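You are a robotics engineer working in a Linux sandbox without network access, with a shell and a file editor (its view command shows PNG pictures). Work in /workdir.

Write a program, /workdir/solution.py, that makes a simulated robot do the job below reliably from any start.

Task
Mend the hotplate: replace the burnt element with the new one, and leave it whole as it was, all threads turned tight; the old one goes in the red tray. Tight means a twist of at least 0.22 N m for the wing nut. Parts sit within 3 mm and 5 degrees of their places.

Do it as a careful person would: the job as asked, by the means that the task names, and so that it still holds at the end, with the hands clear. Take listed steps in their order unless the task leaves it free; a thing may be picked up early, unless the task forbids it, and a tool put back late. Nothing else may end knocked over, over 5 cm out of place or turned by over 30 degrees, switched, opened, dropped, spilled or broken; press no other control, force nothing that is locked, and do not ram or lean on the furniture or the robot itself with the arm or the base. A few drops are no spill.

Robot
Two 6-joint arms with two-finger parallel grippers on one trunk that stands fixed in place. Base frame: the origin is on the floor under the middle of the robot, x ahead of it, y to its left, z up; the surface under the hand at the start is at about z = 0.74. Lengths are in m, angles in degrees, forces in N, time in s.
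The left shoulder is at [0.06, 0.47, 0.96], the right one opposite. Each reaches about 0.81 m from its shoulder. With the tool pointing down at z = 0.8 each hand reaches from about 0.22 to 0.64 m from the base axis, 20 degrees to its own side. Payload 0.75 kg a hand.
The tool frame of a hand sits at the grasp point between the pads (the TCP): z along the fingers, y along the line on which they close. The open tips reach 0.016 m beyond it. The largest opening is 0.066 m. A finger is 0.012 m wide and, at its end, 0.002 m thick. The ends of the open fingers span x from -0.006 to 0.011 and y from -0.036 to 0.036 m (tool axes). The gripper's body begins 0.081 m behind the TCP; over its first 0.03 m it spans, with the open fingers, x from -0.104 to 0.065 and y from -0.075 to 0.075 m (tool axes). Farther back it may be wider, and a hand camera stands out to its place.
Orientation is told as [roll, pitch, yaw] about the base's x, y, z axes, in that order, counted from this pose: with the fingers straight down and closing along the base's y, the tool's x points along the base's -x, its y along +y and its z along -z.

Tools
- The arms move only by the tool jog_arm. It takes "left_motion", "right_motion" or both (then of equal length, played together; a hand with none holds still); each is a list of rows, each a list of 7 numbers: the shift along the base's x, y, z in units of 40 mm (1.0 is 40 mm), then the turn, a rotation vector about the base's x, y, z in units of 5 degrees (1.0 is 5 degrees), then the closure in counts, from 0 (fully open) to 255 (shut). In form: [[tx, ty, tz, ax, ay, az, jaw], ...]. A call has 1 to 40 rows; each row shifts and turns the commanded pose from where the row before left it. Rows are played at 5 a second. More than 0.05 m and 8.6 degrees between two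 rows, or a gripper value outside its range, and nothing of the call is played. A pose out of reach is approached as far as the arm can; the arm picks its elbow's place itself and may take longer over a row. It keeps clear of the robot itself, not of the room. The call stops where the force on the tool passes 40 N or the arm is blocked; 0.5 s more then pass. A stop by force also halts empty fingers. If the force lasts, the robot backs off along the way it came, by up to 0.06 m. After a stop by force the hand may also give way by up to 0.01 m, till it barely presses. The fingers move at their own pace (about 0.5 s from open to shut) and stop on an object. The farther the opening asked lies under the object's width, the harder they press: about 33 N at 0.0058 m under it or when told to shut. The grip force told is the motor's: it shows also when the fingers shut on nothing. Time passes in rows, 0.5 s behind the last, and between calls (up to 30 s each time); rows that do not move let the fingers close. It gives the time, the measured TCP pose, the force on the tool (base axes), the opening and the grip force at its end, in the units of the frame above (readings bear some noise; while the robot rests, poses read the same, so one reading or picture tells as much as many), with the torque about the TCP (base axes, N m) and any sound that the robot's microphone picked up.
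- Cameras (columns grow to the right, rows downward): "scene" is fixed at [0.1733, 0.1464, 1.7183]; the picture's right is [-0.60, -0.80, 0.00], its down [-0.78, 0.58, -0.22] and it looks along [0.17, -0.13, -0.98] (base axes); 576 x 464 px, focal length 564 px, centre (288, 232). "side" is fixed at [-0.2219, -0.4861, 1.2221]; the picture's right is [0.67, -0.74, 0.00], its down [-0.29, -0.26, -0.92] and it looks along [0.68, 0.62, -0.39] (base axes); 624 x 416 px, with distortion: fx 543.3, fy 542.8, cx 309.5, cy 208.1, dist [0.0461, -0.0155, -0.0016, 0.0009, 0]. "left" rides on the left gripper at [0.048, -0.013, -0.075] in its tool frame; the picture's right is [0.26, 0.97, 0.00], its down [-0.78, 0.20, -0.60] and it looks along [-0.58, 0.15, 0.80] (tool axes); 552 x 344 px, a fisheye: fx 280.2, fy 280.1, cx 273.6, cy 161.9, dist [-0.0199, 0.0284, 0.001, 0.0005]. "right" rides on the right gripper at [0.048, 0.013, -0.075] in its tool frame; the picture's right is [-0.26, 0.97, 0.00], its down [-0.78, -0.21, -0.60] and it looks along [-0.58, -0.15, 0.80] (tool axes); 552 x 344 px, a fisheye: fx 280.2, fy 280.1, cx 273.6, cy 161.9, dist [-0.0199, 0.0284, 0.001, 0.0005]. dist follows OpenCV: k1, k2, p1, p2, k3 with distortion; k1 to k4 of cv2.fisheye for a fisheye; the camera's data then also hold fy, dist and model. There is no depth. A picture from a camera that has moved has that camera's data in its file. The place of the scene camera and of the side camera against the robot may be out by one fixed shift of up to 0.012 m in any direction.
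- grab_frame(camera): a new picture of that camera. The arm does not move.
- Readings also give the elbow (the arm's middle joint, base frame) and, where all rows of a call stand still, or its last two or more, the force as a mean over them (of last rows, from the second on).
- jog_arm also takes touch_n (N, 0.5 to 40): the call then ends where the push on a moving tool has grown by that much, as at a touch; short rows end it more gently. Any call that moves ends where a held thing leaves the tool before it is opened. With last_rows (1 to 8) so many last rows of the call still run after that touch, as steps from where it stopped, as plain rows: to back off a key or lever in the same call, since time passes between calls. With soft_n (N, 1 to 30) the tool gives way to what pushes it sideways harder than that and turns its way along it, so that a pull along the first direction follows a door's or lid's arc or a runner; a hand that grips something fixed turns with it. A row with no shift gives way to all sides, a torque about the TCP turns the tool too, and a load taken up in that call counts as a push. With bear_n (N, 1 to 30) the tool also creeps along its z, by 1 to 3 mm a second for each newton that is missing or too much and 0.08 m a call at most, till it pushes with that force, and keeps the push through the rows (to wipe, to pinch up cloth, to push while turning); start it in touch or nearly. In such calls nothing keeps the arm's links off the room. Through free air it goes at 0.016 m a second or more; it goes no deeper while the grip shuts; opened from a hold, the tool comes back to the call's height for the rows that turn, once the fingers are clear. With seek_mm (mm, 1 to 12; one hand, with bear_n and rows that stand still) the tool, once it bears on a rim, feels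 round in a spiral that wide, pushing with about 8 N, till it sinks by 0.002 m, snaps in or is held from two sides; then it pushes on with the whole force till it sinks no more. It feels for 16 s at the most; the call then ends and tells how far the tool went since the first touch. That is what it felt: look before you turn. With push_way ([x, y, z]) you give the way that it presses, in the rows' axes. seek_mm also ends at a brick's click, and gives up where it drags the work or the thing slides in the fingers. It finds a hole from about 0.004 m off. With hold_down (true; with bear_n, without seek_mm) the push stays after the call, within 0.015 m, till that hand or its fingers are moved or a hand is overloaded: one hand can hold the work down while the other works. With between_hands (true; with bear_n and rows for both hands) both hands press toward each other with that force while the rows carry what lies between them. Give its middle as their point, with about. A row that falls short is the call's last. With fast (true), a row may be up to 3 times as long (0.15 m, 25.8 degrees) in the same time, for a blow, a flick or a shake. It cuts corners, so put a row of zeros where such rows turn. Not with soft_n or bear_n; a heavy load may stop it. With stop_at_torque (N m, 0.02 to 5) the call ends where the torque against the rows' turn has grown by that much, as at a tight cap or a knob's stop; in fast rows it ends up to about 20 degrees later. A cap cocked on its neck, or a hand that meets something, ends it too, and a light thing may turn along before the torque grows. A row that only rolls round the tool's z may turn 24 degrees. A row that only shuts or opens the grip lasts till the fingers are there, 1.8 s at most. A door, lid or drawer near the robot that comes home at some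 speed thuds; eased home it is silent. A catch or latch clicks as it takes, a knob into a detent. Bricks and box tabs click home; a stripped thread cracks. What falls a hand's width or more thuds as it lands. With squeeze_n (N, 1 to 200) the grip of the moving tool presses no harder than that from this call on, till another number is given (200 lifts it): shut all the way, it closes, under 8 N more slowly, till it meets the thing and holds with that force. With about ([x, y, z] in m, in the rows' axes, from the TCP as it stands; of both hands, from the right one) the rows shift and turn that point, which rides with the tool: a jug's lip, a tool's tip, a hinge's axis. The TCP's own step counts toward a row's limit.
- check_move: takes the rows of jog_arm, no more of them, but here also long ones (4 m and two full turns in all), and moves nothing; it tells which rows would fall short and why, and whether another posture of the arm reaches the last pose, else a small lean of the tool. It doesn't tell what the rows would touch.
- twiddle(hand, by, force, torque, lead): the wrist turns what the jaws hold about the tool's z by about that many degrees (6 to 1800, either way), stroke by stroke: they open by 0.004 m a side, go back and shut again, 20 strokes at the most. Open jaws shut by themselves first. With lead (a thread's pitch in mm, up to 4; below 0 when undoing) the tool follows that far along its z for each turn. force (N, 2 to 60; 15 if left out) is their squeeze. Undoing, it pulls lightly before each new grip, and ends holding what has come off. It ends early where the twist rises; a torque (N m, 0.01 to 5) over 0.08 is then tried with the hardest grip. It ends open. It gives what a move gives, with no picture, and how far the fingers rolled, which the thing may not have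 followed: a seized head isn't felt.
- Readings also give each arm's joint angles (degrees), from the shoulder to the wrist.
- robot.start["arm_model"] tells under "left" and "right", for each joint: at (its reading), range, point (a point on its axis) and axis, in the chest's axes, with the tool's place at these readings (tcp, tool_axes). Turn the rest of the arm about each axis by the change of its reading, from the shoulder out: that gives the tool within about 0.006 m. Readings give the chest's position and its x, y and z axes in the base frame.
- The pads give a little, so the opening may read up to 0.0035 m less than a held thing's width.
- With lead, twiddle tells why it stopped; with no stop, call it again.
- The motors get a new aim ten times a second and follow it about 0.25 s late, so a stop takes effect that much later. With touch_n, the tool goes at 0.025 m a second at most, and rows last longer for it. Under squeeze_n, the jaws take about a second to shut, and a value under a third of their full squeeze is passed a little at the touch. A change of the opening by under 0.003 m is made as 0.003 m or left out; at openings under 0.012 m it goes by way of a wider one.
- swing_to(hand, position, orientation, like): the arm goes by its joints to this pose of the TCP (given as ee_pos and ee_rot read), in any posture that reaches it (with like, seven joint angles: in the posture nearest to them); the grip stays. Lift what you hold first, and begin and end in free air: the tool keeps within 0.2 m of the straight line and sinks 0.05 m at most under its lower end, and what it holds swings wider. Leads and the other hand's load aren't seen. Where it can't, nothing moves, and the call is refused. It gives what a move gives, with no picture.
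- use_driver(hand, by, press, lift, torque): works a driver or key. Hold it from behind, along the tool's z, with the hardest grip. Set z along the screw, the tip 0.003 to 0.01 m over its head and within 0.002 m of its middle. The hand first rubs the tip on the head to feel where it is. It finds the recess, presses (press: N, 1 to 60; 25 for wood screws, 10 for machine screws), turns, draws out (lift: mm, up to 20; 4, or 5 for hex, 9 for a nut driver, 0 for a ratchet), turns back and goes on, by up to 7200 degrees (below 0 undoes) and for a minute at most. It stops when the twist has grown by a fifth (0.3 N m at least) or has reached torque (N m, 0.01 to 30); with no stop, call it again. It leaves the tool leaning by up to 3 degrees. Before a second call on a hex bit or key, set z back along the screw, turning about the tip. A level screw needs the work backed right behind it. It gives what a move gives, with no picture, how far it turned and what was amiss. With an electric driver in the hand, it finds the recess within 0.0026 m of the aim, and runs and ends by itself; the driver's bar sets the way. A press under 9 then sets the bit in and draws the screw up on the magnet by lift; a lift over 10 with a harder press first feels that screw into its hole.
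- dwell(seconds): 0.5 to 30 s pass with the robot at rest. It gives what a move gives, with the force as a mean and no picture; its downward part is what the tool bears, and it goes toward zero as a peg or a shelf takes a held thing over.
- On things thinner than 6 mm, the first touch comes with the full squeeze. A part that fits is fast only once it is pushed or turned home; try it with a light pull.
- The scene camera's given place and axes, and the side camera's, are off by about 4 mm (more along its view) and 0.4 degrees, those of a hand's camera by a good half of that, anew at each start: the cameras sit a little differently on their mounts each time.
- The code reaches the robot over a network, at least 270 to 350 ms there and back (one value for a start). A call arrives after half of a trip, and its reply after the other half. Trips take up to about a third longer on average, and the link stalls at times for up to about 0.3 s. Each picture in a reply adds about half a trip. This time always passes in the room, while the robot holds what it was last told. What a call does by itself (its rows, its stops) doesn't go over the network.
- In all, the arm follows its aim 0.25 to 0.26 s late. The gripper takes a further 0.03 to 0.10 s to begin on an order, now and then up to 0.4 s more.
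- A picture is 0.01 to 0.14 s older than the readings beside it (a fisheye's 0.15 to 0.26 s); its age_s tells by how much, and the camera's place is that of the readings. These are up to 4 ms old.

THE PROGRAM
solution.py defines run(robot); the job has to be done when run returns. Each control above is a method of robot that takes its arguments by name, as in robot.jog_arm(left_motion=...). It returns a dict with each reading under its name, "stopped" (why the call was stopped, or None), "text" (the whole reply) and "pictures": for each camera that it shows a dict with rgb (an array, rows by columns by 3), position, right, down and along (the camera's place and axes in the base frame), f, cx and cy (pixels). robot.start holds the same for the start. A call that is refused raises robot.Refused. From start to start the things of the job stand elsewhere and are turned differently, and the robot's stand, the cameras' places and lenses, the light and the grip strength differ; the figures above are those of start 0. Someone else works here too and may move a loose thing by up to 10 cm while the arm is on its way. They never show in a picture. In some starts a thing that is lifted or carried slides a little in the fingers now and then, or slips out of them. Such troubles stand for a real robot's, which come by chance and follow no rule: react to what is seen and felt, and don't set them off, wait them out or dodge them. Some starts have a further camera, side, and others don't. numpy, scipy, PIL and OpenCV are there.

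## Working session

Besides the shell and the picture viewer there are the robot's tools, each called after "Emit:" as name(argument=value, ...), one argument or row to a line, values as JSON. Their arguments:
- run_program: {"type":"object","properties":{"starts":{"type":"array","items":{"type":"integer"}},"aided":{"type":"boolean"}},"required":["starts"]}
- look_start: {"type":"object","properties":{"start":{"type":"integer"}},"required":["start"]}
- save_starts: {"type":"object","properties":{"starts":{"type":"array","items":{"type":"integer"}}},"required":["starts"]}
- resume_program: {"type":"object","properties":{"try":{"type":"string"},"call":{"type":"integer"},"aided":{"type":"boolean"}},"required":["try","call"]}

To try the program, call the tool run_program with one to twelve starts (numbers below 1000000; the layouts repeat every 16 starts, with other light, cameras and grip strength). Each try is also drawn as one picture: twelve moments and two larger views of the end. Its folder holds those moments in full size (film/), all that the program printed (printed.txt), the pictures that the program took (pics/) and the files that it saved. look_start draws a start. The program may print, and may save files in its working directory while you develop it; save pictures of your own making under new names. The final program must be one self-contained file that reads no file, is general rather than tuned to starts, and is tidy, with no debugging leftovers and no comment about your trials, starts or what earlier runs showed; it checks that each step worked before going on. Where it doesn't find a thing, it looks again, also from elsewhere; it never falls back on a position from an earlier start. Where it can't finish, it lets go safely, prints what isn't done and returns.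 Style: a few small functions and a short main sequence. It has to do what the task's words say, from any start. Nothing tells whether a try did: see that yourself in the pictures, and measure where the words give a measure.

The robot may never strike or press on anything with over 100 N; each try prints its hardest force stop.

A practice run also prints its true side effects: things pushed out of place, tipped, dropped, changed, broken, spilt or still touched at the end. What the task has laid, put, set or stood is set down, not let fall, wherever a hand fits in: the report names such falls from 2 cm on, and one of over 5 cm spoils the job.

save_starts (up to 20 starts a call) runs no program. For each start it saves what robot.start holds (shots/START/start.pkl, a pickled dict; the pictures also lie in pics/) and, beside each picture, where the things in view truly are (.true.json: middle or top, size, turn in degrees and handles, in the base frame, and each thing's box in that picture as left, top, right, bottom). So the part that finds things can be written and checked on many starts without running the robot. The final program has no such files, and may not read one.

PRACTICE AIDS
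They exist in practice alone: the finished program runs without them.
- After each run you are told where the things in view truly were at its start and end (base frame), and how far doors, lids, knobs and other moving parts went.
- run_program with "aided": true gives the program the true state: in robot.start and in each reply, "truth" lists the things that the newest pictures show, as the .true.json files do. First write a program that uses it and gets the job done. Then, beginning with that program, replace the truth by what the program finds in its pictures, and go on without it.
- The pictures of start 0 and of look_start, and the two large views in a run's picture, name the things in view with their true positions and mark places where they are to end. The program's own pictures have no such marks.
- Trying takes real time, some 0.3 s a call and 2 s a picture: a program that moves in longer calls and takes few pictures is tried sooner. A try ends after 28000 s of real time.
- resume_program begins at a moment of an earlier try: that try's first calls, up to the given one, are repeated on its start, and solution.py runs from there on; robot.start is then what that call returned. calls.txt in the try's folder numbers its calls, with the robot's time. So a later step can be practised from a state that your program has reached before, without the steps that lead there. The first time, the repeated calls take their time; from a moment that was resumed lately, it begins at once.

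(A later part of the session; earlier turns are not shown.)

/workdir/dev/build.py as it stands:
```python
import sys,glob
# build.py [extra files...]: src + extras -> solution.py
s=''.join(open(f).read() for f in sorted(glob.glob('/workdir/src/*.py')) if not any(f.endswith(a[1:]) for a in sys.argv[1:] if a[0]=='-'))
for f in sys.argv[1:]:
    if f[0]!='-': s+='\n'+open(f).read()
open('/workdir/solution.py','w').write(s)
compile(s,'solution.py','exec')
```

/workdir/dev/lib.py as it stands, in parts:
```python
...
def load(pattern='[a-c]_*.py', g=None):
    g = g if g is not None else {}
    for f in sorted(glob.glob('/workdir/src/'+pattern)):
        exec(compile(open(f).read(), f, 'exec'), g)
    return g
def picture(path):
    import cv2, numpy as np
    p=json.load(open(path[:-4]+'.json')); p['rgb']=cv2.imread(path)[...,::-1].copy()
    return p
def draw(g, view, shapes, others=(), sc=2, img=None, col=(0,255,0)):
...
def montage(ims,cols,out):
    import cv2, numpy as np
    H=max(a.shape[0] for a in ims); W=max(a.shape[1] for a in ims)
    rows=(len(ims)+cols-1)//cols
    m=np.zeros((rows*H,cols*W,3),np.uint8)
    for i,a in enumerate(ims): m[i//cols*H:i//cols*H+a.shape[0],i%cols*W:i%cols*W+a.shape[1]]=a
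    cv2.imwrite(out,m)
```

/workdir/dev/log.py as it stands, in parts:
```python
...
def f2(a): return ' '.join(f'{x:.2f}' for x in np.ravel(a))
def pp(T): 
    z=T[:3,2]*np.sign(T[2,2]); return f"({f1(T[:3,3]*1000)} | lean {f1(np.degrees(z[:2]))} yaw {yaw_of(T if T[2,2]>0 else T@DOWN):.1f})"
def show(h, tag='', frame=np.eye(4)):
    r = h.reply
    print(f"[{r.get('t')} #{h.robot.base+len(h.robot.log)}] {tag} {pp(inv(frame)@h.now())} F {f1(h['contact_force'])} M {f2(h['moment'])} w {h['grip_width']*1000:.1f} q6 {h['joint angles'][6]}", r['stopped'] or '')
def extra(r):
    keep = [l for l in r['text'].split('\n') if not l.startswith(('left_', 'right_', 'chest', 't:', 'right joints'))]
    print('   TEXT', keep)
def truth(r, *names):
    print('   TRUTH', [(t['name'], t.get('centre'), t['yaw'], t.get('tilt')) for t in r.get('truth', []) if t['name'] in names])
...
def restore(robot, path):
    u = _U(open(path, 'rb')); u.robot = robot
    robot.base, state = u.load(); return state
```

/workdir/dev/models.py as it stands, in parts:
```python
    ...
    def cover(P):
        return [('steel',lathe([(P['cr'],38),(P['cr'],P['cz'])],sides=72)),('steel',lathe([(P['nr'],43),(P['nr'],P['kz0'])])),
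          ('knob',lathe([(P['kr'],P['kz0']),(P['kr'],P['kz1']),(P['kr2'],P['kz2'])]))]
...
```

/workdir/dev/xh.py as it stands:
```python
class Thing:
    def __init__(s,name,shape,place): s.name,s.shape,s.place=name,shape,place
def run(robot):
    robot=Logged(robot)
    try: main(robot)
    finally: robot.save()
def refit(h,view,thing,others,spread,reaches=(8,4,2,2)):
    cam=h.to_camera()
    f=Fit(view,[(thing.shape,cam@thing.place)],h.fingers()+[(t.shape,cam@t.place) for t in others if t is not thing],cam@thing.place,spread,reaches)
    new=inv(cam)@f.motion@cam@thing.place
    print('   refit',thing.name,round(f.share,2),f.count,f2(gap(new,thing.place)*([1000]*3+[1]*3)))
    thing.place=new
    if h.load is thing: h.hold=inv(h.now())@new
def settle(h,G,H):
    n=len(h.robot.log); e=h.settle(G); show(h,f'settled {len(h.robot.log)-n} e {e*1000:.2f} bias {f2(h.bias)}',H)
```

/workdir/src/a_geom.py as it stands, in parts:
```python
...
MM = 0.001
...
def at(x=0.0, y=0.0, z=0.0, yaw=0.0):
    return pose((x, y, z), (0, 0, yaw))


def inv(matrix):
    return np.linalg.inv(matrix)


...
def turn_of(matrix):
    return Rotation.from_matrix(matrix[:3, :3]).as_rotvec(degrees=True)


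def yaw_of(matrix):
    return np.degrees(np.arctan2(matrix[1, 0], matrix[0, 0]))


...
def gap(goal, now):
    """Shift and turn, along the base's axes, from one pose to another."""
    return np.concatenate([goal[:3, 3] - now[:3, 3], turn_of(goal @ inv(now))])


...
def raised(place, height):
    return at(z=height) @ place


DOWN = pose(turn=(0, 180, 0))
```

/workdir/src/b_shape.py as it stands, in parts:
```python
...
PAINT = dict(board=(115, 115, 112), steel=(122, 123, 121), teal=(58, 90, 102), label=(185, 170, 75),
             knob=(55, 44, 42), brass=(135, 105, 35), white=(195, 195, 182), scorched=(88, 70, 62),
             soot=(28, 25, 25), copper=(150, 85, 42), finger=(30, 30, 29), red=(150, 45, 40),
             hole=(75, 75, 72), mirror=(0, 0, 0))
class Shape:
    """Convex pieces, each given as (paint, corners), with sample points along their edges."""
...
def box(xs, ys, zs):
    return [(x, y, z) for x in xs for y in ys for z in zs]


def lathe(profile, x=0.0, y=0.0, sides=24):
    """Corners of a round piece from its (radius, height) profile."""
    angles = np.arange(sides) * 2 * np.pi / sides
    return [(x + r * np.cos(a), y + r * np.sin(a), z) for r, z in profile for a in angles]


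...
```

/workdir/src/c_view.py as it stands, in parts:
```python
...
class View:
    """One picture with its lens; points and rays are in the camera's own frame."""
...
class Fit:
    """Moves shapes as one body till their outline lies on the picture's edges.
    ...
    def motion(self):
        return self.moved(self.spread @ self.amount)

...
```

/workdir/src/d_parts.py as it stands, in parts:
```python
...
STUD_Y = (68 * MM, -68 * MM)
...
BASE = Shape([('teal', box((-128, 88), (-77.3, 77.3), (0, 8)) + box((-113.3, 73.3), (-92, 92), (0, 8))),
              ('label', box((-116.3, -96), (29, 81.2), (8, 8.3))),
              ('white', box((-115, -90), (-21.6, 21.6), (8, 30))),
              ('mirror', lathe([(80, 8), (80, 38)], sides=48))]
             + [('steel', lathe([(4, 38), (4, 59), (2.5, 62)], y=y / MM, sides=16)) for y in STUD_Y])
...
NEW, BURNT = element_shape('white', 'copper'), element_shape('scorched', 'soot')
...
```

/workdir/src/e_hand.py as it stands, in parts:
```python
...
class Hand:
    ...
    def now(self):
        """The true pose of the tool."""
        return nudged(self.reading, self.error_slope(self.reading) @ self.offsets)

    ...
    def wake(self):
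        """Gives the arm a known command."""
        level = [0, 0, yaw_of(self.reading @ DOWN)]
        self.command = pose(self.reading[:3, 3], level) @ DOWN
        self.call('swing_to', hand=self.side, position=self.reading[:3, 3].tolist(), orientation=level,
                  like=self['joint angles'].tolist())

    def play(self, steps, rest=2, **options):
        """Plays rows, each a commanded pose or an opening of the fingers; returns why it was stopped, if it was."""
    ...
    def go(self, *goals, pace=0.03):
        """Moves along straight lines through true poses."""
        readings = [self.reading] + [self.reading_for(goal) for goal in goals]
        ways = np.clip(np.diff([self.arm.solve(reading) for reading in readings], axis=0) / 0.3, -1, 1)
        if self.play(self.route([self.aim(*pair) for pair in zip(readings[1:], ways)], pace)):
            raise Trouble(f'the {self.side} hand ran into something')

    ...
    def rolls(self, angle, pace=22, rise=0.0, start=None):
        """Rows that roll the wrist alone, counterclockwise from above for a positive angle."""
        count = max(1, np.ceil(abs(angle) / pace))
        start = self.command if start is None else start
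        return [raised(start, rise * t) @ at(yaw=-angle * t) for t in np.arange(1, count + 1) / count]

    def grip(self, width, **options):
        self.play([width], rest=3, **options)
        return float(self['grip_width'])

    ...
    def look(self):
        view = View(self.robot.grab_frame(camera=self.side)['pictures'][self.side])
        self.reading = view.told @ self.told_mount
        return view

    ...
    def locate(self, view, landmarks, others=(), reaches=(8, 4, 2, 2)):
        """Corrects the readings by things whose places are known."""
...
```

View /workdir/runs/007_start0/pics/006_scene.png

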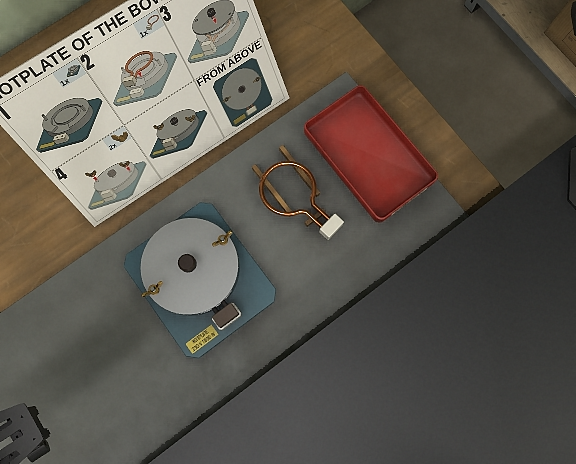

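```bash
cd /workdir && ls runs/010_start0 shots/0 shots/0/pics && cat shots/0/pics/000_scene.true.json && tail -30 runs/010_start0/printed.txt | cut -c1-400
```

```text
runs/010_start0:
calls.txt
ck_covered.pkl
ck_low-0.068.pkl
ck_low0.068.pkl
ck_on-0.068.pkl
ck_on0.068.pkl
ck_over.pkl
film
film.png
log.pkl
pics
printed.txt
solution.py

shots/0:
pics
start.pkl

shots/0/pics:
000_left.json
000_left.png
000_left.true.json
000_right.json
000_right.png
000_right.true.json
000_scene.json
000_scene.png
000_scene.true.json
000_side.json
000_side.png
000_side.true.json
{"time_s": 0.0, "things": [{"name": "new element", "centre": [0.373, -0.037, 0.774], "size": [0.103, 0.164, 0.036], "yaw": -80.0, "tilt": 0, "foot_top_z": [0.756, 0.792], "box": [259, 161, 344, 240]}, {"name": "plate cover", "centre": [0.39, 0.18, 0.808], "size": [0.16, 0.16, 0.035], "yaw": -90.0, "tilt": 0, "foot_top_z": [0.79, 0.825], "box": [140, 218, 239, 315]}, {"name": "wing nut", "centre": [0.39, 0.248, 0.806], "size": [0.038, 0.016, 0.022], "yaw": -90.0, "tilt": 0, "foot_top_z": [0.795, 0.817], "box": [142, 281, 163, 297]}, {"name": "wing nut", "centre": [0.39, 0.112, 0.806], "size": [0.038, 0.016, 0.022], "yaw": -90.0, "tilt": 0, "foot_top_z": [0.795, 0.817], "box": [212, 231, 232, 247]}, {"name": "burnt element", "centre": [0.359, 0.18, 0.788], "size": [0.103, 0.164, 0.036], "yaw": -90.0, "tilt": 0, "foot_top_z": [0.77, 0.806], "box": [212, 300, 239, 328]}, {"name": "hot tray", "top": [0.37, -0.187, 0.756], "size": [0.129, 0.214], "yaw": -90.0}, {"name": "hotplate", "centre": [0.37, 0.18, 0.783], "size": [0.184, 0.216, 0.062], "yaw": -90.0, "tilt": 0, "foot_top_z": [0.752, 0.814], "box": [124, 202, 276, 358]}, {"name": "repair board", "centre": [0.35, 0.18, 0.754], "size": [0.88, 0.35, 0.028], "yaw": -90.0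, "tilt": 0, "foot_top_z": [0.74, 0.768], "box": [10, 72, 469, 464]}, {"name": "red tray", "centre": [0.37, -0.187, 0.767], "size": [0.135, 0.22, 0.03], "yaw": -90.0, "tilt": 0, "foot_top_z": [0.752, 0.782], "box": [304, 85, 437, 217]}, {"name": "hotplate leaflet", "centre": [0.648, 0.064, 0.873], "size": [0.42, 0.193, 0.265], "yaw": -91.0, "tilt": 0, "foot_top_z": [0.74, 1.005], "box": [0, 0, 285, 227]}]}   at (-0.8 -68.8 47.9 | lean -0.0 -0.9 yaw -61.3)
   TRUTH [('wing nut', [0.389, 0.249, 0.806], -127.0, 0), ('wing nut', [0.388, 0.113, 0.813], -151.0, 0), ('hotplate', [0.369, 0.181, 0.783], -90.0, 0)]
[948.9 #531] settled 2 e 0.49 bias -0.16 0.07 -0.06 0.16 0.11 -0.11 (-0.5 -69.7 72.9 | lean -0.1 -0.8 yaw -61.3) F -7.7 8.1 0.3 M -0.19 -0.19 0.04 w 51.8 q6 -13.3 
[954.5 #532] stroke 3 (-2.0 -68.5 72.1 | lean 0.4 -1.1 yaw -62.9) F -4.2 3.0 6.6 M 0.37 0.19 0.04 w 36.8 q6 -14.9 
   loc 0.7 128 0.04 -0.05 -0.16 -0.04 -0.04 0.01
   refit nut 0.86 130 -0.61 -0.84 -0.12 1.03 -0.02 1.68
   at (-0.6 -68.8 47.1 | lean -0.0 -1.0 yaw -61.2)
   TRUTH [('wing nut', [0.389, 0.249, 0.806], -127.0, 0), ('wing nut', [0.388, 0.113, 0.812], 29.0, 0), ('hotplate', [0.369, 0.181, 0.783], -90.0, 0)]
[958.3 #535] settled 1 e 0.23 bias -0.15 0.03 -0.10 0.07 0.23 -0.11 (-0.7 -69.5 71.3 | lean 0.0 -0.8 yaw -61.1) F 9.8 -9.2 -2.6 M 0.25 0.16 -0.10 w 51.8 q6 -13.2 
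[964.1 #536] stroke 4 (-1.8 -69.7 72.2 | lean 0.1 -0.7 yaw -62.4) F -0.2 -2.1 -0.3 M 0.02 -0.36 0.06 w 36.8 q6 -14.5 
[970.5 #537] stroke 5 (-1.8 -69.5 72.6 | lean 0.1 -0.7 yaw -63.0) F -0.6 -1.8 0.0 M 0.09 -0.34 0.07 w 36.8 q6 -15.1 
[976.7 #538] stroke 6 (-1.8 -69.2 72.7 | lean 0.1 -0.5 yaw -62.6) F 3.8 -4.8 -0.7 M 0.30 0.05 0.09 w 36.8 q6 -14.8 
   loc 0.71 124 0.38 0.22 0.08 -0.11 -0.03 0.02
   refit nut 0.87 129 -0.50 -0.74 0.05 0.65 0.05 0.83
   at (-0.5 -68.7 45.3 | lean 0.1 -0.7 yaw -61.8)
   TRUTH [('wing nut', [0.389, 0.249, 0.806], -127.0, 0), ('wing nut', [0.388, 0.113, 0.81], -152.0, 0), ('hotplate', [0.369, 0.181, 0.783], -90.0, 0)]
[990.1 #548] settled 8 e 0.24 bias -0.02 -0.13 0.12 0.06 0.16 -0.16 (-0.5 -69.3 70.6 | lean 0.4 -0.9 yaw -61.7) F -1.4 1.2 -6.0 M -0.20 -0.20 0.02 w 51.8 q6 -14.0 
[996.1 #549] stroke 7 (-1.4 -69.1 71.8 | lean 0.4 -1.1 yaw -62.5) F -2.0 0.4 -0.8 M 0.11 -0.19 0.06 w 36.8 q6 -14.5 
[1002.3 #550] stroke 8 (-1.5 -68.5 73.0 | lean 0.5 -1.2 yaw -62.9) F 1.7 -2.3 0.2 M 0.37 0.30 0.06 w 36.8 q6 -15.0 
== checkpoint low-0.068 at call 550
[1006.7 #551] gripped (-0.3 -71.1 73.5 | lean 0.4 -0.3 yaw 116.5) F -2.7 0.0 -1.2 M -0.29 -0.07 0.07 w 36.8 q6 164.1 
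   TEXT ["left joints allow a turn about the tool's z of: [160.0, -190.0]"]
[1015.1 #552] tight (-1.5 -68.7 73.5 | lean 0.4 -1.1 yaw -62.7) F -6.5 6.1 0.7 M -0.15 -0.14 0.17 w 36.8 q6 -14.8 
[1019.1 #553] gripped (-9.5 -81.6 75.5 | lean 0.9 0.7 yaw 116.2) F -2.5 -9.1 0.6 M -0.04 0.11 0.07 w 9.0 q6 164.4 
   TEXT ["left joints allow a turn about the tool's z of: [320.0, -20.0]", 'stopped in row 4 (left hand): the held thing left the tool; the commanded pose is now the measured one']
[1020.5 #554] tight (1.3 -72.2 76.3 | lean -0.0 0.1 yaw 100.0) F -0.3 -1.1 -3.2 M -0.20 -0.13 0.06 w 0.0 q6 147.4 stopped in row 4 (left hand): the held thing left the tool; the commanded pose is now the measured one
   loc 0.59 238 -0.05 2.04 0.90 0.51 0.32 -0.44
   refit nut 0.68 100 -0.60 -0.63 -0.55 0.66 -0.82 -15.32
   at (-0.6 -68.6 43.5 | lean -0.9 -0.5 yaw -78.2)
   TRUTH [('wing nut', [0.389, 0.249, 0.806], -127.0, 0), ('wing nut', [0.389, 0.113, 0.808], 11.0, 0), ('hotplate', [0.369, 0.181, 0.783], -90.0, 0)]
```

```bash
cd /workdir
cat > dev/x8.py <<'E'

def main(robot):
    L,R,things,H=restore(robot,'/workdir/runs/010_start0/ck_low0.068.pkl')
    base,cover,burnt,*nuts=things; nut=nuts[0]; y=STUD_Y[0]; cover.place=H
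    def loc(*loose,reaches=(8,4,2,2)):
        v=L.look(); a=L.now(); f=L.locate(v,[t for t in things if t not in loose and t is not L.load],[t for t in things if t in loose or t is L.load],reaches=reaches)
        print('   loc',round(f.share,2),f.count,f2(gap(L.now(),a)*([1000]*3+[1]*3))); return v
    def lying(t,sp=[.5*MM,.5*MM,2*MM,1,1,12],re=(12,6,3,2,2)):
        v=loc(t); refit(L,v,t,things,sp,re); print('   at',pp(inv(H)@t.place)); truth(robot.last,'hotplate',dict(cover='plate cover',nut='wing nut')[t.name])
    L.grip(.052); lying(nut)
    for k in range(3):
        z=(inv(H)@nut.place)[2,3]; yaw=yaw_of(nut.place)
        G=H@at(0,y,z+.020,yaw+90)@DOWN
        L.go(G,pace=.005); settle(L,G,H); L.grip(0); show(L,'clamped',H); loc()
        c0,r0=L.command,L.reading
        L.play(L.rolls(-180,pace=6),stop_at_torque=.15); extra(L.reply); show(L,'stroke',H)
        if L.reply['stopped']:
            L.command=c0@at(yaw=turn_of(inv(r0)@L.reading)[2]); break
        nut.place=H@at(0,y,z-.000625,yaw-180)
        L.play([.052,*L.rolls(180)]); lying(nut)
    for j in range(40):
        L.play(L.rolls(-3)); show(L,'tight',H); extra(L.reply)
        if j%2==0: robot.grab_frame(camera='left'); truth(robot.last,'hotplate','wing nut')
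        if L['moment'][2]>1.3 or L.reply['stopped']: break
    L.grip(.052); L.wake(); L.go(raised(L.now(),.08))
    for p in ((-.05,-.367,.2,0),(-.02,-.367,.1,0),(0,-.22,.15,0),(0,-.25,.12,90)):
        R.go(H@at(*p)@DOWN); R.look()
E
python3 dev/build.py dev/log.py dev/xh.py dev/x8.py
```

```text
(no output)
```

Emit:
resume_program(
  try="010_start0",
  call=361,
  aided=true,
)

```text
start 0: the program ran to its end; ended at 843 s after 100 calls; force stops 1, the hardest at 40 N; side effects: none; picture: runs/011_start0/film.png
truly, at the start (base frame, m): new element middle [0.373, -0.037, 0.774], turned -80.0 degrees; plate cover middle [0.39, 0.18, 0.808], turned -90.0 degrees; wing nut middle [0.39, 0.248, 0.806], turned -90.0 degrees; wing nut middle [0.39, 0.112, 0.806], turned -90.0 degrees; burnt element middle [0.359, 0.18, 0.788], turned -90.0 degrees; hot tray top [0.37, -0.187, 0.756], turned -90.0 degrees; hotplate middle [0.37, 0.18, 0.783], turned -90.0 degrees; repair board middle [0.35, 0.18, 0.754], turned -90.0 degrees; red tray middle [0.37, -0.187, 0.767], turned -90.0 degrees; hotplate leaflet middle [0.648, 0.064, 0.873], turned -91.0 degrees
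truly, at the end (base frame, m): new element middle [0.374, -0.037, 0.774], turned -81.0 degrees; plate cover middle [0.4, 0.178, 0.808], turned -95.0 degrees; wing nut middle [0.406, 0.245, 0.806], turned -165.0 degrees; wing nut middle [0.39, 0.321, 0.763], turned -89.0 degrees; burnt element middle [0.368, 0.18, 0.788], turned -95.0 degrees; hot tray top [0.371, -0.187, 0.756], turned -90.0 degrees; hotplate middle [0.38, 0.18, 0.783], turned -95.0 degrees; repair board middle [0.351, 0.18, 0.754], turned -90.0 degrees; red tray middle [0.371, -0.187, 0.767], turned -90.0 degrees; hotplate leaflet middle [0.648, 0.064, 0.873], turned -91.0 degrees
t the tool's z of: [170.0, -170.0]"]
   TRUTH [('wing nut', [0.391, 0.249, 0.806], -160.0, 0), ('wing nut', [0.39, 0.321, 0.763], -89.0, 0), ('hotplate', [0.37, 0.181, 0.783], -90.0, 0)]
[813.4 #438] tight (-7.5 66.5 64.6 | lean -2.2 -14.1 yaw -48.4) F -7.2 1.2 11.6 M 0.58 0.08 0.65 w 23.0 q6 0.4 
   TEXT ["left joints allow a turn about the tool's z of: [170.0, -170.0]"]
[814.8 #439] tight (-7.8 67.2 64.6 | lean -2.7 -13.9 yaw -51.5) F -8.8 2.4 10.6 M 0.54 0.13 0.57 w 23.4 q6 -2.4 
   TEXT ["left joints allow a turn about the tool's z of: [170.0, -180.0]"]
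   TRUTH [('wing nut', [0.391, 0.249, 0.806], -160.0, 0), ('wing nut', [0.39, 0.321, 0.763], -89.0, 0), ('hotplate', [0.37, 0.181, 0.783], -91.0, 0)]
[816.6 #441] tight (-8.0 67.7 64.7 | lean -2.8 -14.0 yaw -54.9) F -10.8 4.5 11.3 M 0.34 -0.26 0.46 w 23.4 q6 -5.8 
   TEXT ["left joints allow a turn about the tool's z of: [160.0, -180.0]"]
[818.0 #442] tight (-8.1 68.4 64.6 | lean -3.0 -14.0 yaw -58.4) F -8.0 2.9 13.0 M 0.49 0.22 0.44 w 23.0 q6 -8.9 
   TEXT ["left joints allow a turn about the tool's z of: [160.0, -180.0]"]
   TRUTH [('wing nut', [0.391, 0.248, 0.806], -160.0, 0), ('wing nut', [0.39, 0.321, 0.763], -89.0, 0), ('hotplate', [0.37, 0.181, 0.783], -91.0, 0)]
[819.9 #444] tight (-8.3 69.0 64.8 | lean -3.2 -14.0 yaw -61.0) F -9.8 4.5 12.3 M 0.48 0.17 0.48 w 22.7 q6 -11.5 
   TEXT ["left joints allow a turn about the tool's z of: [160.0, -180.0]"]
[821.3 #445] tight (-8.4 69.6 64.9 | lean -3.4 -13.8 yaw -64.7) F -9.7 4.7 13.3 M 0.58 0.14 0.35 w 22.4 q6 -15.1 
   TEXT ["left joints allow a turn about the tool's z of: [160.0, -190.0]"]
   TRUTH [('wing nut', [0.391, 0.248, 0.806], -160.0, 0), ('wing nut', [0.39, 0.321, 0.763], -89.0, 0), ('hotplate', [0.37, 0.181, 0.783], -91.0, 0)]
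[823.1 #447] tight (-8.0 70.7 64.9 | lean -3.5 -13.7 yaw -67.7) F -10.8 6.2 14.4 M 0.49 0.25 0.36 w 21.8 q6 -18.2 
   TEXT ["left joints allow a turn about the tool's z of: [150.0, -190.0]"]
[824.5 #448] tight (-8.1 71.2 65.1 | lean -3.7 -13.7 yaw -71.0) F -10.2 5.7 15.5 M 0.44 0.29 0.30 w 21.4 q6 -21.3 
   TEXT ["left joints allow a turn about the tool's z of: [150.0, -190.0]"]
   TRUTH [('wing nut', [0.391, 0.248, 0.806], -160.0, 0), ('wing nut', [0.39, 0.321, 0.763], -89.0, 0), ('hotplate', [0.371, 0.18, 0.783], -91.0, 0)]
[826.4 #450] tight (-7.6 72.4 65.2 | lean -4.0 -13.6 yaw -75.4) F -16.1 13.3 12.4 M 0.06 -0.24 -0.13 w 19.8 q6 -25.5 
   TEXT ["left joints allow a turn about the tool's z of: [150.0, -200.0]"]
```

```bash
cd /workdir && grep -v "joints allow a turn about the tool's z of: \[[-0-9., ]*\]\"\]$" runs/011_start0/printed.txt | cut -c1-260 | head -110; ls runs/011_start0/pics | tr '\n' ' '
```

```text
   loc 0.69 246 -0.42 -0.49 0.68 -0.00 0.11 0.08
   refit nut 0.89 129 -0.56 -0.41 0.35 0.29 0.01 0.88
   at (-0.1 68.3 44.5 | lean 0.6 -0.5 yaw -46.7)
   TRUTH [('wing nut', [0.39, 0.249, 0.808], -137.0, 0), ('wing nut', [0.389, 0.321, 0.763], -89.0, 0), ('hotplate', [0.37, 0.181, 0.783], -90.0, 0)]
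[701.9 #365] settled 1 e 0.45 bias 0.15 0.16 0.01 -0.14 0.04 0.18 (0.3 68.3 64.8 | lean -0.4 0.3 yaw 43.3) F -0.6 1.4 3.0 M 0.18 0.20 -0.06 w 51.8 q6 78.0 
[703.7 #366] clamped (0.3 68.4 64.7 | lean -0.4 0.3 yaw 43.3) F -4.0 4.0 3.6 M -0.18 -0.21 0.01 w 14.7 q6 78.1 
   loc 0.69 257 0.36 0.77 0.50 -0.04 -0.22 0.06
[712.7 #368] stroke (-0.6 67.3 64.6 | lean -0.2 -0.2 yaw -136.5) F -4.8 2.2 3.7 M -0.01 -0.11 0.05 w 14.7 q6 -101.1 
   loc 0.84 244 -0.22 0.04 -0.24 0.06 -0.19 -0.00
   refit nut 0.76 127 -0.41 -0.08 0.12 -0.11 -0.64 1.45
   at (-0.4 67.9 44.0 | lean -0.6 0.1 yaw 134.8)
   TRUTH [('wing nut', [0.39, 0.249, 0.807], 44.0, 0), ('wing nut', [0.389, 0.321, 0.763], -89.0, 0), ('hotplate', [0.37, 0.181, 0.783], -90.0, 0)]
[725.1 #373] settled 2 e 0.47 bias 0.11 0.16 -0.04 -0.14 0.04 0.18 (-0.3 67.6 64.2 | lean -0.1 -0.5 yaw -135.0) F -2.9 3.0 -1.4 M -0.06 0.05 0.02 w 51.8 q6 -99.7 
[726.9 #374] clamped (-0.4 68.0 64.3 | lean -0.2 -0.8 yaw -134.9) F -2.3 2.6 0.0 M -0.17 -0.04 0.03 w 14.7 q6 -99.3 
   loc 0.67 199 -1.83 0.30 0.18 0.06 0.30 0.07
[732.6 #376] stroke (-2.5 68.5 64.4 | lean -0.3 -1.4 yaw 148.5) F -2.1 5.8 1.0 M -0.15 0.13 0.14 w 14.7 q6 -175.1 
   loc 0.91 213 1.12 -0.78 -0.33 -0.08 -0.22 -0.30
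   refit nut 0.24 127 -0.26 0.04 -0.20 -0.16 -0.02 -5.56
   at (-0.3 68.0 43.2 | lean -0.0 0.2 yaw -50.8)
   TRUTH [('wing nut', [0.39, 0.249, 0.807], -33.0, 0), ('wing nut', [0.389, 0.321, 0.763], -89.0, 0), ('hotplate', [0.37, 0.181, 0.783], -90.0, 0)]
[752.9 #387] settled 8 e 2.88 bias 1.00 1.00 -1.00 -1.00 1.00 -1.00 (-0.9 65.3 64.9 | lean -0.7 -1.5 yaw 137.2) F -4.9 3.5 0.6 M -0.13 -0.18 0.04 w 51.8 q6 174.4 
[754.9 #388] clamped (0.3 65.9 64.8 | lean -0.8 -1.8 yaw 136.5) F -6.5 4.5 -0.2 M -0.15 -0.24 -0.04 w 14.1 q6 174.0 
   loc 0.63 195 0.20 1.84 -0.44 0.18 0.27 0.54
   TEXT ["left joints allow a turn about the tool's z of: [260.0, -90.0]", 'stopped in row 17 (left hand): the torque grew by the amount asked; the commanded pose is now the measured one']
[761.6 #390] stroke (-1.0 66.1 64.4 | lean 3.5 -9.5 yaw 44.0) F -2.3 2.0 1.6 M -0.18 -0.25 -0.14 w 14.1 q6 85.3 stopped in row 17 (left hand): the torque grew by the amount asked; the commanded pose is now the measured one
[763.0 #391] tight (-1.0 66.1 64.5 | lean 3.4 -9.6 yaw 42.8) F -0.9 2.3 0.1 M -0.23 -0.22 0.27 w 14.1 q6 84.2 
   TRUTH [('wing nut', [0.39, 0.249, 0.806], -113.0, 0), ('wing nut', [0.389, 0.321, 0.763], -89.0, 0), ('hotplate', [0.37, 0.181, 0.783], -90.0, 0)]
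[764.9 #393] tight (-0.9 66.2 64.5 | lean 3.3 -9.8 yaw 39.9) F -2.2 2.0 1.4 M -0.17 -0.30 0.26 w 14.1 q6 81.5 
[766.3 #394] tight (-0.9 66.2 64.6 | lean 3.1 -10.0 yaw 37.1) F -2.4 0.7 -0.1 M -0.16 -0.17 0.29 w 14.1 q6 79.0 
   TRUTH [('wing nut', [0.39, 0.249, 0.806], -116.0, 0), ('wing nut', [0.389, 0.321, 0.763], -89.0, 0), ('hotplate', [0.37, 0.181, 0.783], -90.0, 0)]
[768.1 #396] tight (-1.0 66.3 64.7 | lean 3.1 -10.1 yaw 34.0) F -4.9 3.3 -2.7 M -0.10 -0.08 0.41 w 14.4 q6 76.1 
[769.5 #397] tight (-0.9 66.3 64.8 | lean 3.0 -10.4 yaw 31.6) F -6.0 4.0 -5.2 M -0.34 -0.33 0.32 w 14.4 q6 73.9 
   TRUTH [('wing nut', [0.39, 0.249, 0.806], -121.0, 0), ('wing nut', [0.389, 0.321, 0.763], -89.0, 0), ('hotplate', [0.37, 0.181, 0.783], -90.0, 0)]
[771.3 #399] tight (-1.0 66.2 64.8 | lean 2.8 -10.6 yaw 28.8) F -5.8 4.8 -4.7 M -0.33 -0.35 0.41 w 14.4 q6 71.5 
[772.8 #400] tight (-0.9 66.4 65.1 | lean 2.6 -10.9 yaw 25.8) F -5.1 3.9 -4.4 M -0.29 -0.28 0.47 w 14.4 q6 68.8 
   TRUTH [('wing nut', [0.39, 0.249, 0.806], -125.0, 0), ('wing nut', [0.389, 0.321, 0.763], -89.0, 0), ('hotplate', [0.37, 0.181, 0.783], -90.0, 0)]
[774.6 #402] tight (-0.8 66.3 65.1 | lean 2.6 -11.0 yaw 22.9) F -2.7 2.5 -2.4 M -0.13 -0.01 0.49 w 14.4 q6 65.9 
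[776.0 #403] tight (-0.6 66.3 65.2 | lean 2.4 -11.3 yaw 20.4) F -3.2 1.3 -1.6 M -0.19 -0.08 0.57 w 14.7 q6 63.7 
   TRUTH [('wing nut', [0.39, 0.249, 0.806], -130.0, 0), ('wing nut', [0.389, 0.321, 0.763], -89.0, 0), ('hotplate', [0.37, 0.181, 0.783], -90.0, 0)]
[777.8 #405] tight (-0.7 66.2 65.3 | lean 2.2 -11.6 yaw 17.5) F -4.0 3.0 -2.5 M -0.04 -0.04 0.66 w 14.7 q6 61.1 
[779.2 #406] tight (-0.7 66.2 65.2 | lean 2.1 -11.6 yaw 14.7) F -2.8 1.8 -0.8 M -0.21 -0.02 0.68 w 15.0 q6 58.4 
   TRUTH [('wing nut', [0.39, 0.249, 0.806], -134.0, 0), ('wing nut', [0.389, 0.321, 0.763], -89.0, 0), ('hotplate', [0.37, 0.181, 0.783], -90.0, 0)]
[781.1 #408] tight (-0.6 66.2 65.2 | lean 1.9 -11.9 yaw 12.1) F -2.5 1.5 0.4 M -0.15 -0.14 0.72 w 15.0 q6 56.1 
[782.5 #409] tight (-0.6 66.1 65.2 | lean 1.7 -12.2 yaw 9.5) F -2.0 1.5 1.0 M -0.15 -0.08 0.80 w 15.0 q6 53.8 
   TRUTH [('wing nut', [0.39, 0.249, 0.806], -139.0, 0), ('wing nut', [0.389, 0.321, 0.763], -89.0, 0), ('hotplate', [0.37, 0.181, 0.783], -90.0, 0)]
[784.3 #411] tight (-0.6 66.1 65.2 | lean 1.6 -12.3 yaw 6.7) F -1.7 0.6 1.7 M -0.24 -0.05 0.87 w 15.0 q6 51.1 
[785.7 #412] tight (-0.8 66.1 65.2 | lean 1.4 -12.5 yaw 4.0) F -0.9 0.0 1.1 M -0.12 -0.02 0.96 w 15.0 q6 48.8 
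   TRUTH [('wing nut', [0.39, 0.249, 0.806], -143.0, 0), ('wing nut', [0.389, 0.321, 0.763], -89.0, 0), ('hotplate', [0.37, 0.181, 0.783], -90.0, 0)]
[787.5 #414] tight (-0.9 66.0 65.1 | lean 1.3 -12.6 yaw 1.2) F 0.1 -0.4 1.2 M -0.32 0.00 1.02 w 15.4 q6 46.1 
[788.9 #415] tight (-0.9 66.0 65.1 | lean 1.0 -12.9 yaw -1.6) F 2.5 -2.4 1.2 M -0.14 0.23 1.11 w 15.4 q6 43.8 
   TRUTH [('wing nut', [0.39, 0.249, 0.806], -148.0, 0), ('wing nut', [0.39, 0.321, 0.763], -89.0, 0), ('hotplate', [0.37, 0.181, 0.783], -90.0, 0)]
[790.8 #417] tight (-1.0 65.9 65.1 | lean 0.9 -12.9 yaw -4.2) F 2.6 -3.1 2.4 M 0.11 0.08 1.10 w 15.7 q6 41.1 
[792.1 #418] tight (-1.4 65.7 65.0 | lean 0.8 -13.0 yaw -7.2) F -0.5 -1.3 2.2 M 0.05 -0.01 1.13 w 16.0 q6 38.2 
   TRUTH [('wing nut', [0.39, 0.249, 0.806], -152.0, 0), ('wing nut', [0.39, 0.321, 0.763], -89.0, 0), ('hotplate', [0.37, 0.181, 0.783], -90.0, 0)]
[794.0 #420] tight (-1.6 65.5 65.0 | lean 0.5 -13.2 yaw -9.9) F -2.7 -0.3 1.8 M -0.24 -0.09 1.21 w 16.6 q6 35.9 
[795.4 #421] tight (-1.9 65.2 64.8 | lean 0.1 -13.2 yaw -13.9) F 3.2 -4.2 6.8 M 0.24 0.22 0.99 w 17.9 q6 32.3 
   TRUTH [('wing nut', [0.39, 0.249, 0.806], -154.0, 0), ('wing nut', [0.39, 0.321, 0.763], -89.0, 0), ('hotplate', [0.37, 0.181, 0.783], -90.0, 0)]
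[797.2 #423] tight (-2.4 65.0 64.7 | lean -0.4 -13.4 yaw -16.7) F 2.9 -5.0 6.9 M 0.29 0.17 1.05 w 18.6 q6 30.1 
[798.6 #424] tight (-3.0 64.8 64.5 | lean -0.3 -13.4 yaw -19.3) F -1.3 -2.2 4.9 M 0.26 0.00 1.16 w 19.2 q6 27.5 
   TRUTH [('wing nut', [0.39, 0.249, 0.806], -156.0, 0), ('wing nut', [0.39, 0.321, 0.763], -89.0, 0), ('hotplate', [0.37, 0.181, 0.783], -90.0, 0)]
[800.4 #426] tight (-3.2 64.7 64.4 | lean -0.6 -13.7 yaw -21.7) F 0.3 -4.4 6.6 M 0.46 0.14 1.24 w 19.8 q6 25.4 
[801.9 #427] tight (-4.1 64.5 64.5 | lean -0.8 -13.8 yaw -26.8) F -0.6 -4.1 6.9 M 0.38 0.05 0.76 w 21.1 q6 20.5 
   TRUTH [('wing nut', [0.39, 0.249, 0.806], -158.0, 0), ('wing nut', [0.39, 0.321, 0.763], -89.0, 0), ('hotplate', [0.37, 0.181, 0.783], -90.0, 0)]
[803.7 #429] tight (-4.5 64.5 64.3 | lean -1.1 -13.9 yaw -30.0) F -0.7 -3.3 7.9 M 0.44 0.11 0.77 w 21.4 q6 17.7 
[805.1 #430] tight (-4.9 64.7 64.2 | lean -1.2 -14.0 yaw -32.9) F -4.1 -2.5 8.8 M 0.35 0.00 0.75 w 21.8 q6 14.9 
   TRUTH [('wing nut', [0.391, 0.249, 0.806], -159.0, 0), ('wing nut', [0.39, 0.321, 0.763], -89.0, 0), ('hotplate', [0.37, 0.181, 0.783], -90.0, 0)]
[806.9 #432] tight (-5.8 65.0 64.2 | lean -1.5 -13.9 yaw -35.7) F -3.6 -1.8 8.3 M 0.26 -0.09 0.70 w 22.4 q6 12.3 
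[808.3 #433] tight (-6.4 65.4 64.4 | lean -1.7 -14.1 yaw -39.1) F -3.2 -2.2 9.1 M 0.52 0.16 0.72 w 22.7 q6 9.2 
   TRUTH [('wing nut', [0.391, 0.249, 0.806], -160.0, 0), ('wing nut', [0.39, 0.321, 0.763], -89.0, 0), ('hotplate', [0.37, 0.181, 0.783], -90.0, 0)]
[810.1 #435] tight (-6.8 65.8 64.3 | lean -2.1 -14.0 yaw -42.2) F -4.9 -0.4 9.5 M 0.49 0.01 0.73 w 23.0 q6 6.3 
[811.5 #436] tight (-7.1 66.0 64.5 | lean -2.3 -14.1 yaw -45.0) F -5.5 -0.4 9.6 M 0.50 0.20 0.70 w 23.0 q6 3.8 
   TRUTH [('wing nut', [0.391, 0.249, 0.806], -160.0, 0), ('wing nut', [0.39, 0.321, 0.763], -89.0, 0), ('hotplate', [0.37, 0.181, 0.783], -90.0, 0)]
[813.4 #438] tight (-7.5 66.5 64.6 | lean -2.2 -14.1 yaw -48.4) F -7.2 1.2 11.6 M 0.58 0.08 0.65 w 23.0 q6 0.4 
[814.8 #439] tight (-7.8 67.2 64.6 | lean -2.7 -13.9 yaw -51.5) F -8.8 2.4 10.6 M 0.54 0.13 0.57 w 23.4 q6 -2.4 
   TRUTH [('wing nut', [0.391, 0.249, 0.806], -160.0, 0), ('wing nut', [0.39, 0.321, 0.763], -89.0, 0), ('hotplate', [0.37, 0.181, 0.783], -91.0, 0)]
[816.6 #441] tight (-8.0 67.7 64.7 | lean -2.8 -14.0 yaw -54.9) F -10.8 4.5 11.3 M 0.34 -0.26 0.46 w 23.4 q6 -5.8 
[818.0 #442] tight (-8.1 68.4 64.6 | lean -3.0 -14.0 yaw -58.4) F -8.0 2.9 13.0 M 0.49 0.22 0.44 w 23.0 q6 -8.9 
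   TRUTH [('wing nut', [0.391, 0.248, 0.806], -160.0, 0), ('wing nut', [0.39, 0.321, 0.763], -89.0, 0), ('hotplate', [0.37, 0.181, 0.783], -91.0, 0)]
[819.9 #444] tight (-8.3 69.0 64.8 | lean -3.2 -14.0 yaw -61.0) F -9.8 4.5 12.3 M 0.48 0.17 0.48 w 22.7 q6 -11.5 
[821.3 #445] tight (-8.4 69.6 64.9 | lean -3.4 -13.8 yaw -64.7) F -9.7 4.7 13.3 M 0.58 0.14 0.35 w 22.4 q6 -15.1 
   TRUTH [('wing nut', [0.391, 0.248, 0.806], -160.0, 0), ('wing nut', [0.39, 0.321, 0.763], -89.0, 0), ('hotplate', [0.37, 0.181, 0.783], -91.0, 0)]
[823.1 #447] tight (-8.0 70.7 64.9 | lean -3.5 -13.7 yaw -67.7) F -10.8 6.2 14.4 M 0.49 0.25 0.36 w 21.8 q6 -18.2 
[824.5 #448] tight (-8.1 71.2 65.1 | lean -3.7 -13.7 yaw -71.0) F -10.2 5.7 15.5 M 0.44 0.29 0.30 w 21.4 q6 -21.3 
   TRUTH [('wing nut', [0.391, 0.248, 0.806], -160.0, 0), ('wing nut', [0.39, 0.321, 0.763], -89.0, 0), ('hotplate', [0.371, 0.18, 0.783], -91.0, 0)]
[826.4 #450] tight (-7.6 72.4 65.2 | lean -4.0 -13.6 yaw -75.4) F -16.1 13.3 12.4 M 0.06 -0.24 -0.13 w 19.8 q6 -25.5 
416_left.json 416_left.png 420_left.json 420_left.png 423_left.json 423_left.png 429_left.json 429_left.png 432_left.json 432_left.png 443_left.json 443_left.png 446_left.json 446_left.png 450_left.json 450_left.png 453_left.json 453_left.png 456_left.json 456_left.png 459_left.json 459_left.png 462_left.json 462_left.png 465_left.json 465_left.png 468_left.json 468_left.png 471_left.json 471_left.png 474_left.json 474_left.png 477_left.json 477_left.png 480_left.json 480_left.png 483_left.json 483_left.png 486_left.json 486_left.png 490_left.json 490_left.png 493_left.json 493_left.png 496_left.json 496_left.png 499_left.json 499_left.png 502_left.json 502_left.png 505_left.json 505_left.png 511_right.json 511_right.png 513_right.json 513_right.png 515_right.json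 515_right.png 517_right.json 517_right.png 
```

```bash
cd /workdir && grep -c crack runs/011_start0/printed.txt; grep -iE "sound|heard|stopped in" runs/011_start0/printed.txt | cut -c1-250 | head; python3 - <<'E'
import sys; sys.path.insert(0,'dev')
from lib import *
import cv2
montage([cv2.imread(f'runs/011_start0/pics/{n}_right.png') for n in (511,513,515,517)],2,'/tmp/a.png')
E
```

```text
0
   TEXT ["left joints allow a turn about the tool's z of: [260.0, -90.0]", 'stopped in row 17 (left hand): the torque grew by the amount asked; the commanded pose is now the measured one']
[761.6 #390] stroke (-1.0 66.1 64.4 | lean 3.5 -9.5 yaw 44.0) F -2.3 2.0 1.6 M -0.18 -0.25 -0.14 w 14.1 q6 85.3 stopped in row 17 (left hand): the torque grew by the amount asked; the commanded pose is now the measured one
```

View /tmp/a.png

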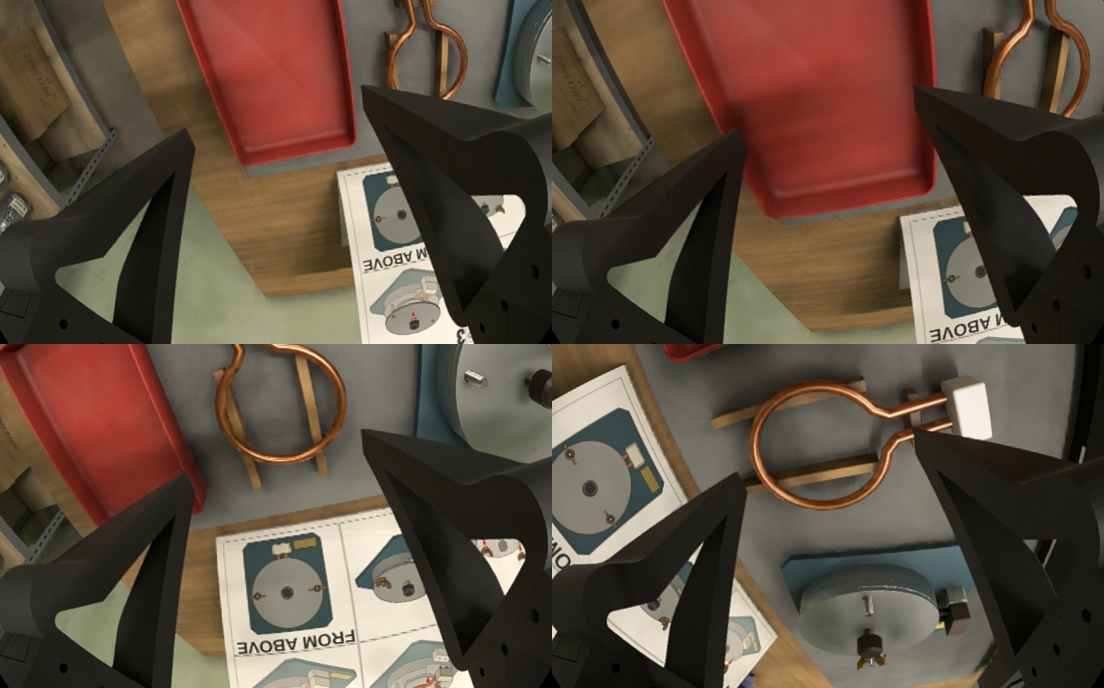

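```bash
cd /workdir && cat > /tmp/t1.py <<'E'
import sys; sys.path.insert(0,'/workdir/dev')
from lib import *
import cv2, numpy as np
g=load('[a-d]_*.py'); globals().update(g)
PAINT['wood']=(125,92,52); PAINT['table']=(125,92,52)
def slab(xs,ys,zs,r):
    return [p for x in xs for y in ys for p in lathe([(r,z) for z in zs],x-np.sign(x-np.mean(xs))*r,y-np.sign(y-np.mean(ys))*r,12)]
TRAY=Shape([('red',slab((-110,110),(-67.5,67.5),(27,30),10)+slab((-104,104),(-61.5,61.5),(0,),8))])
RESTS=Shape([('wood',box((-20,80),(y-4,y+4),(0,16))) for y in (-190,-250)]+[('wood',box((-49,-41),(-240,-200),(0,16)))])
H=at(.39,.18,.752); T=H@at(-.02,-.367,0)
ims=[]
for f,sh in (('runs/007_start0/pics/006_scene.png',0),)+tuple((f'runs/011_start0/pics/{n}_right.png',1) for n in (511,515,517)):
    v=View(picture('/workdir/'+f)); cam=inv(v.told)
    N=at(.373,-.037,.774-.0352,10)@at(.031)
    shapes=[(TRAY,cam@T),(RESTS,cam@H),(NEW,cam@N)]+([(BASE,cam@H)] if not sh else [])
    oth=[]
    if sh:
        mount=inv(v.told)  # rough
    fit=Fit(v,shapes,oth,cam@H@at(0,-.25,0),[.01,.01,.01,3,3,3] if sh else [.01,.01,.01,.3,.3,.3],(40,30,20,12,6,3,2) if sh else (10,6,3,2))
    print(fit.share,fit.count,fit.amount.round(2))
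    im=draw(g,v,[(s,fit.motion@p) for s,p in shapes],sc=2)
    ims.append(im if sh else im[120:120+688,:1104])
    print([v.rgb[y,x].round() for x,y in ((370,150),(400,60),(285,153),(60,250))] if not sh else '')
montage(ims,2,'/tmp/a.png')
im=cv2.imread('/tmp/a.png'); cv2.imwrite('/tmp/a.png',cv2.resize(im,None,fx=.75,fy=.75,interpolation=cv2.INTER_AREA))
E
python3 /tmp/t1.py
```

```text
0.8091150623339464 1009 [-0.15  0.84  1.05  1.11 -0.05  0.18]
[array([206.,  82.,  74.], dtype=float32), array([89., 82., 67.], dtype=float32), array([168., 129.,  85.], dtype=float32), array([162., 129.,  87.], dtype=float32)]
0.6554121151936445 1007 [-0.39 -0.42 -0.2   0.06  1.13 -0.5 ]

0.6762430939226519 905 [-0.32 -0.61 -0.1  -0.05  0.97 -0.42]

0.676906779661017 944 [-0.23 -0.56 -0.03 -0.19  0.96 -0.55]
```

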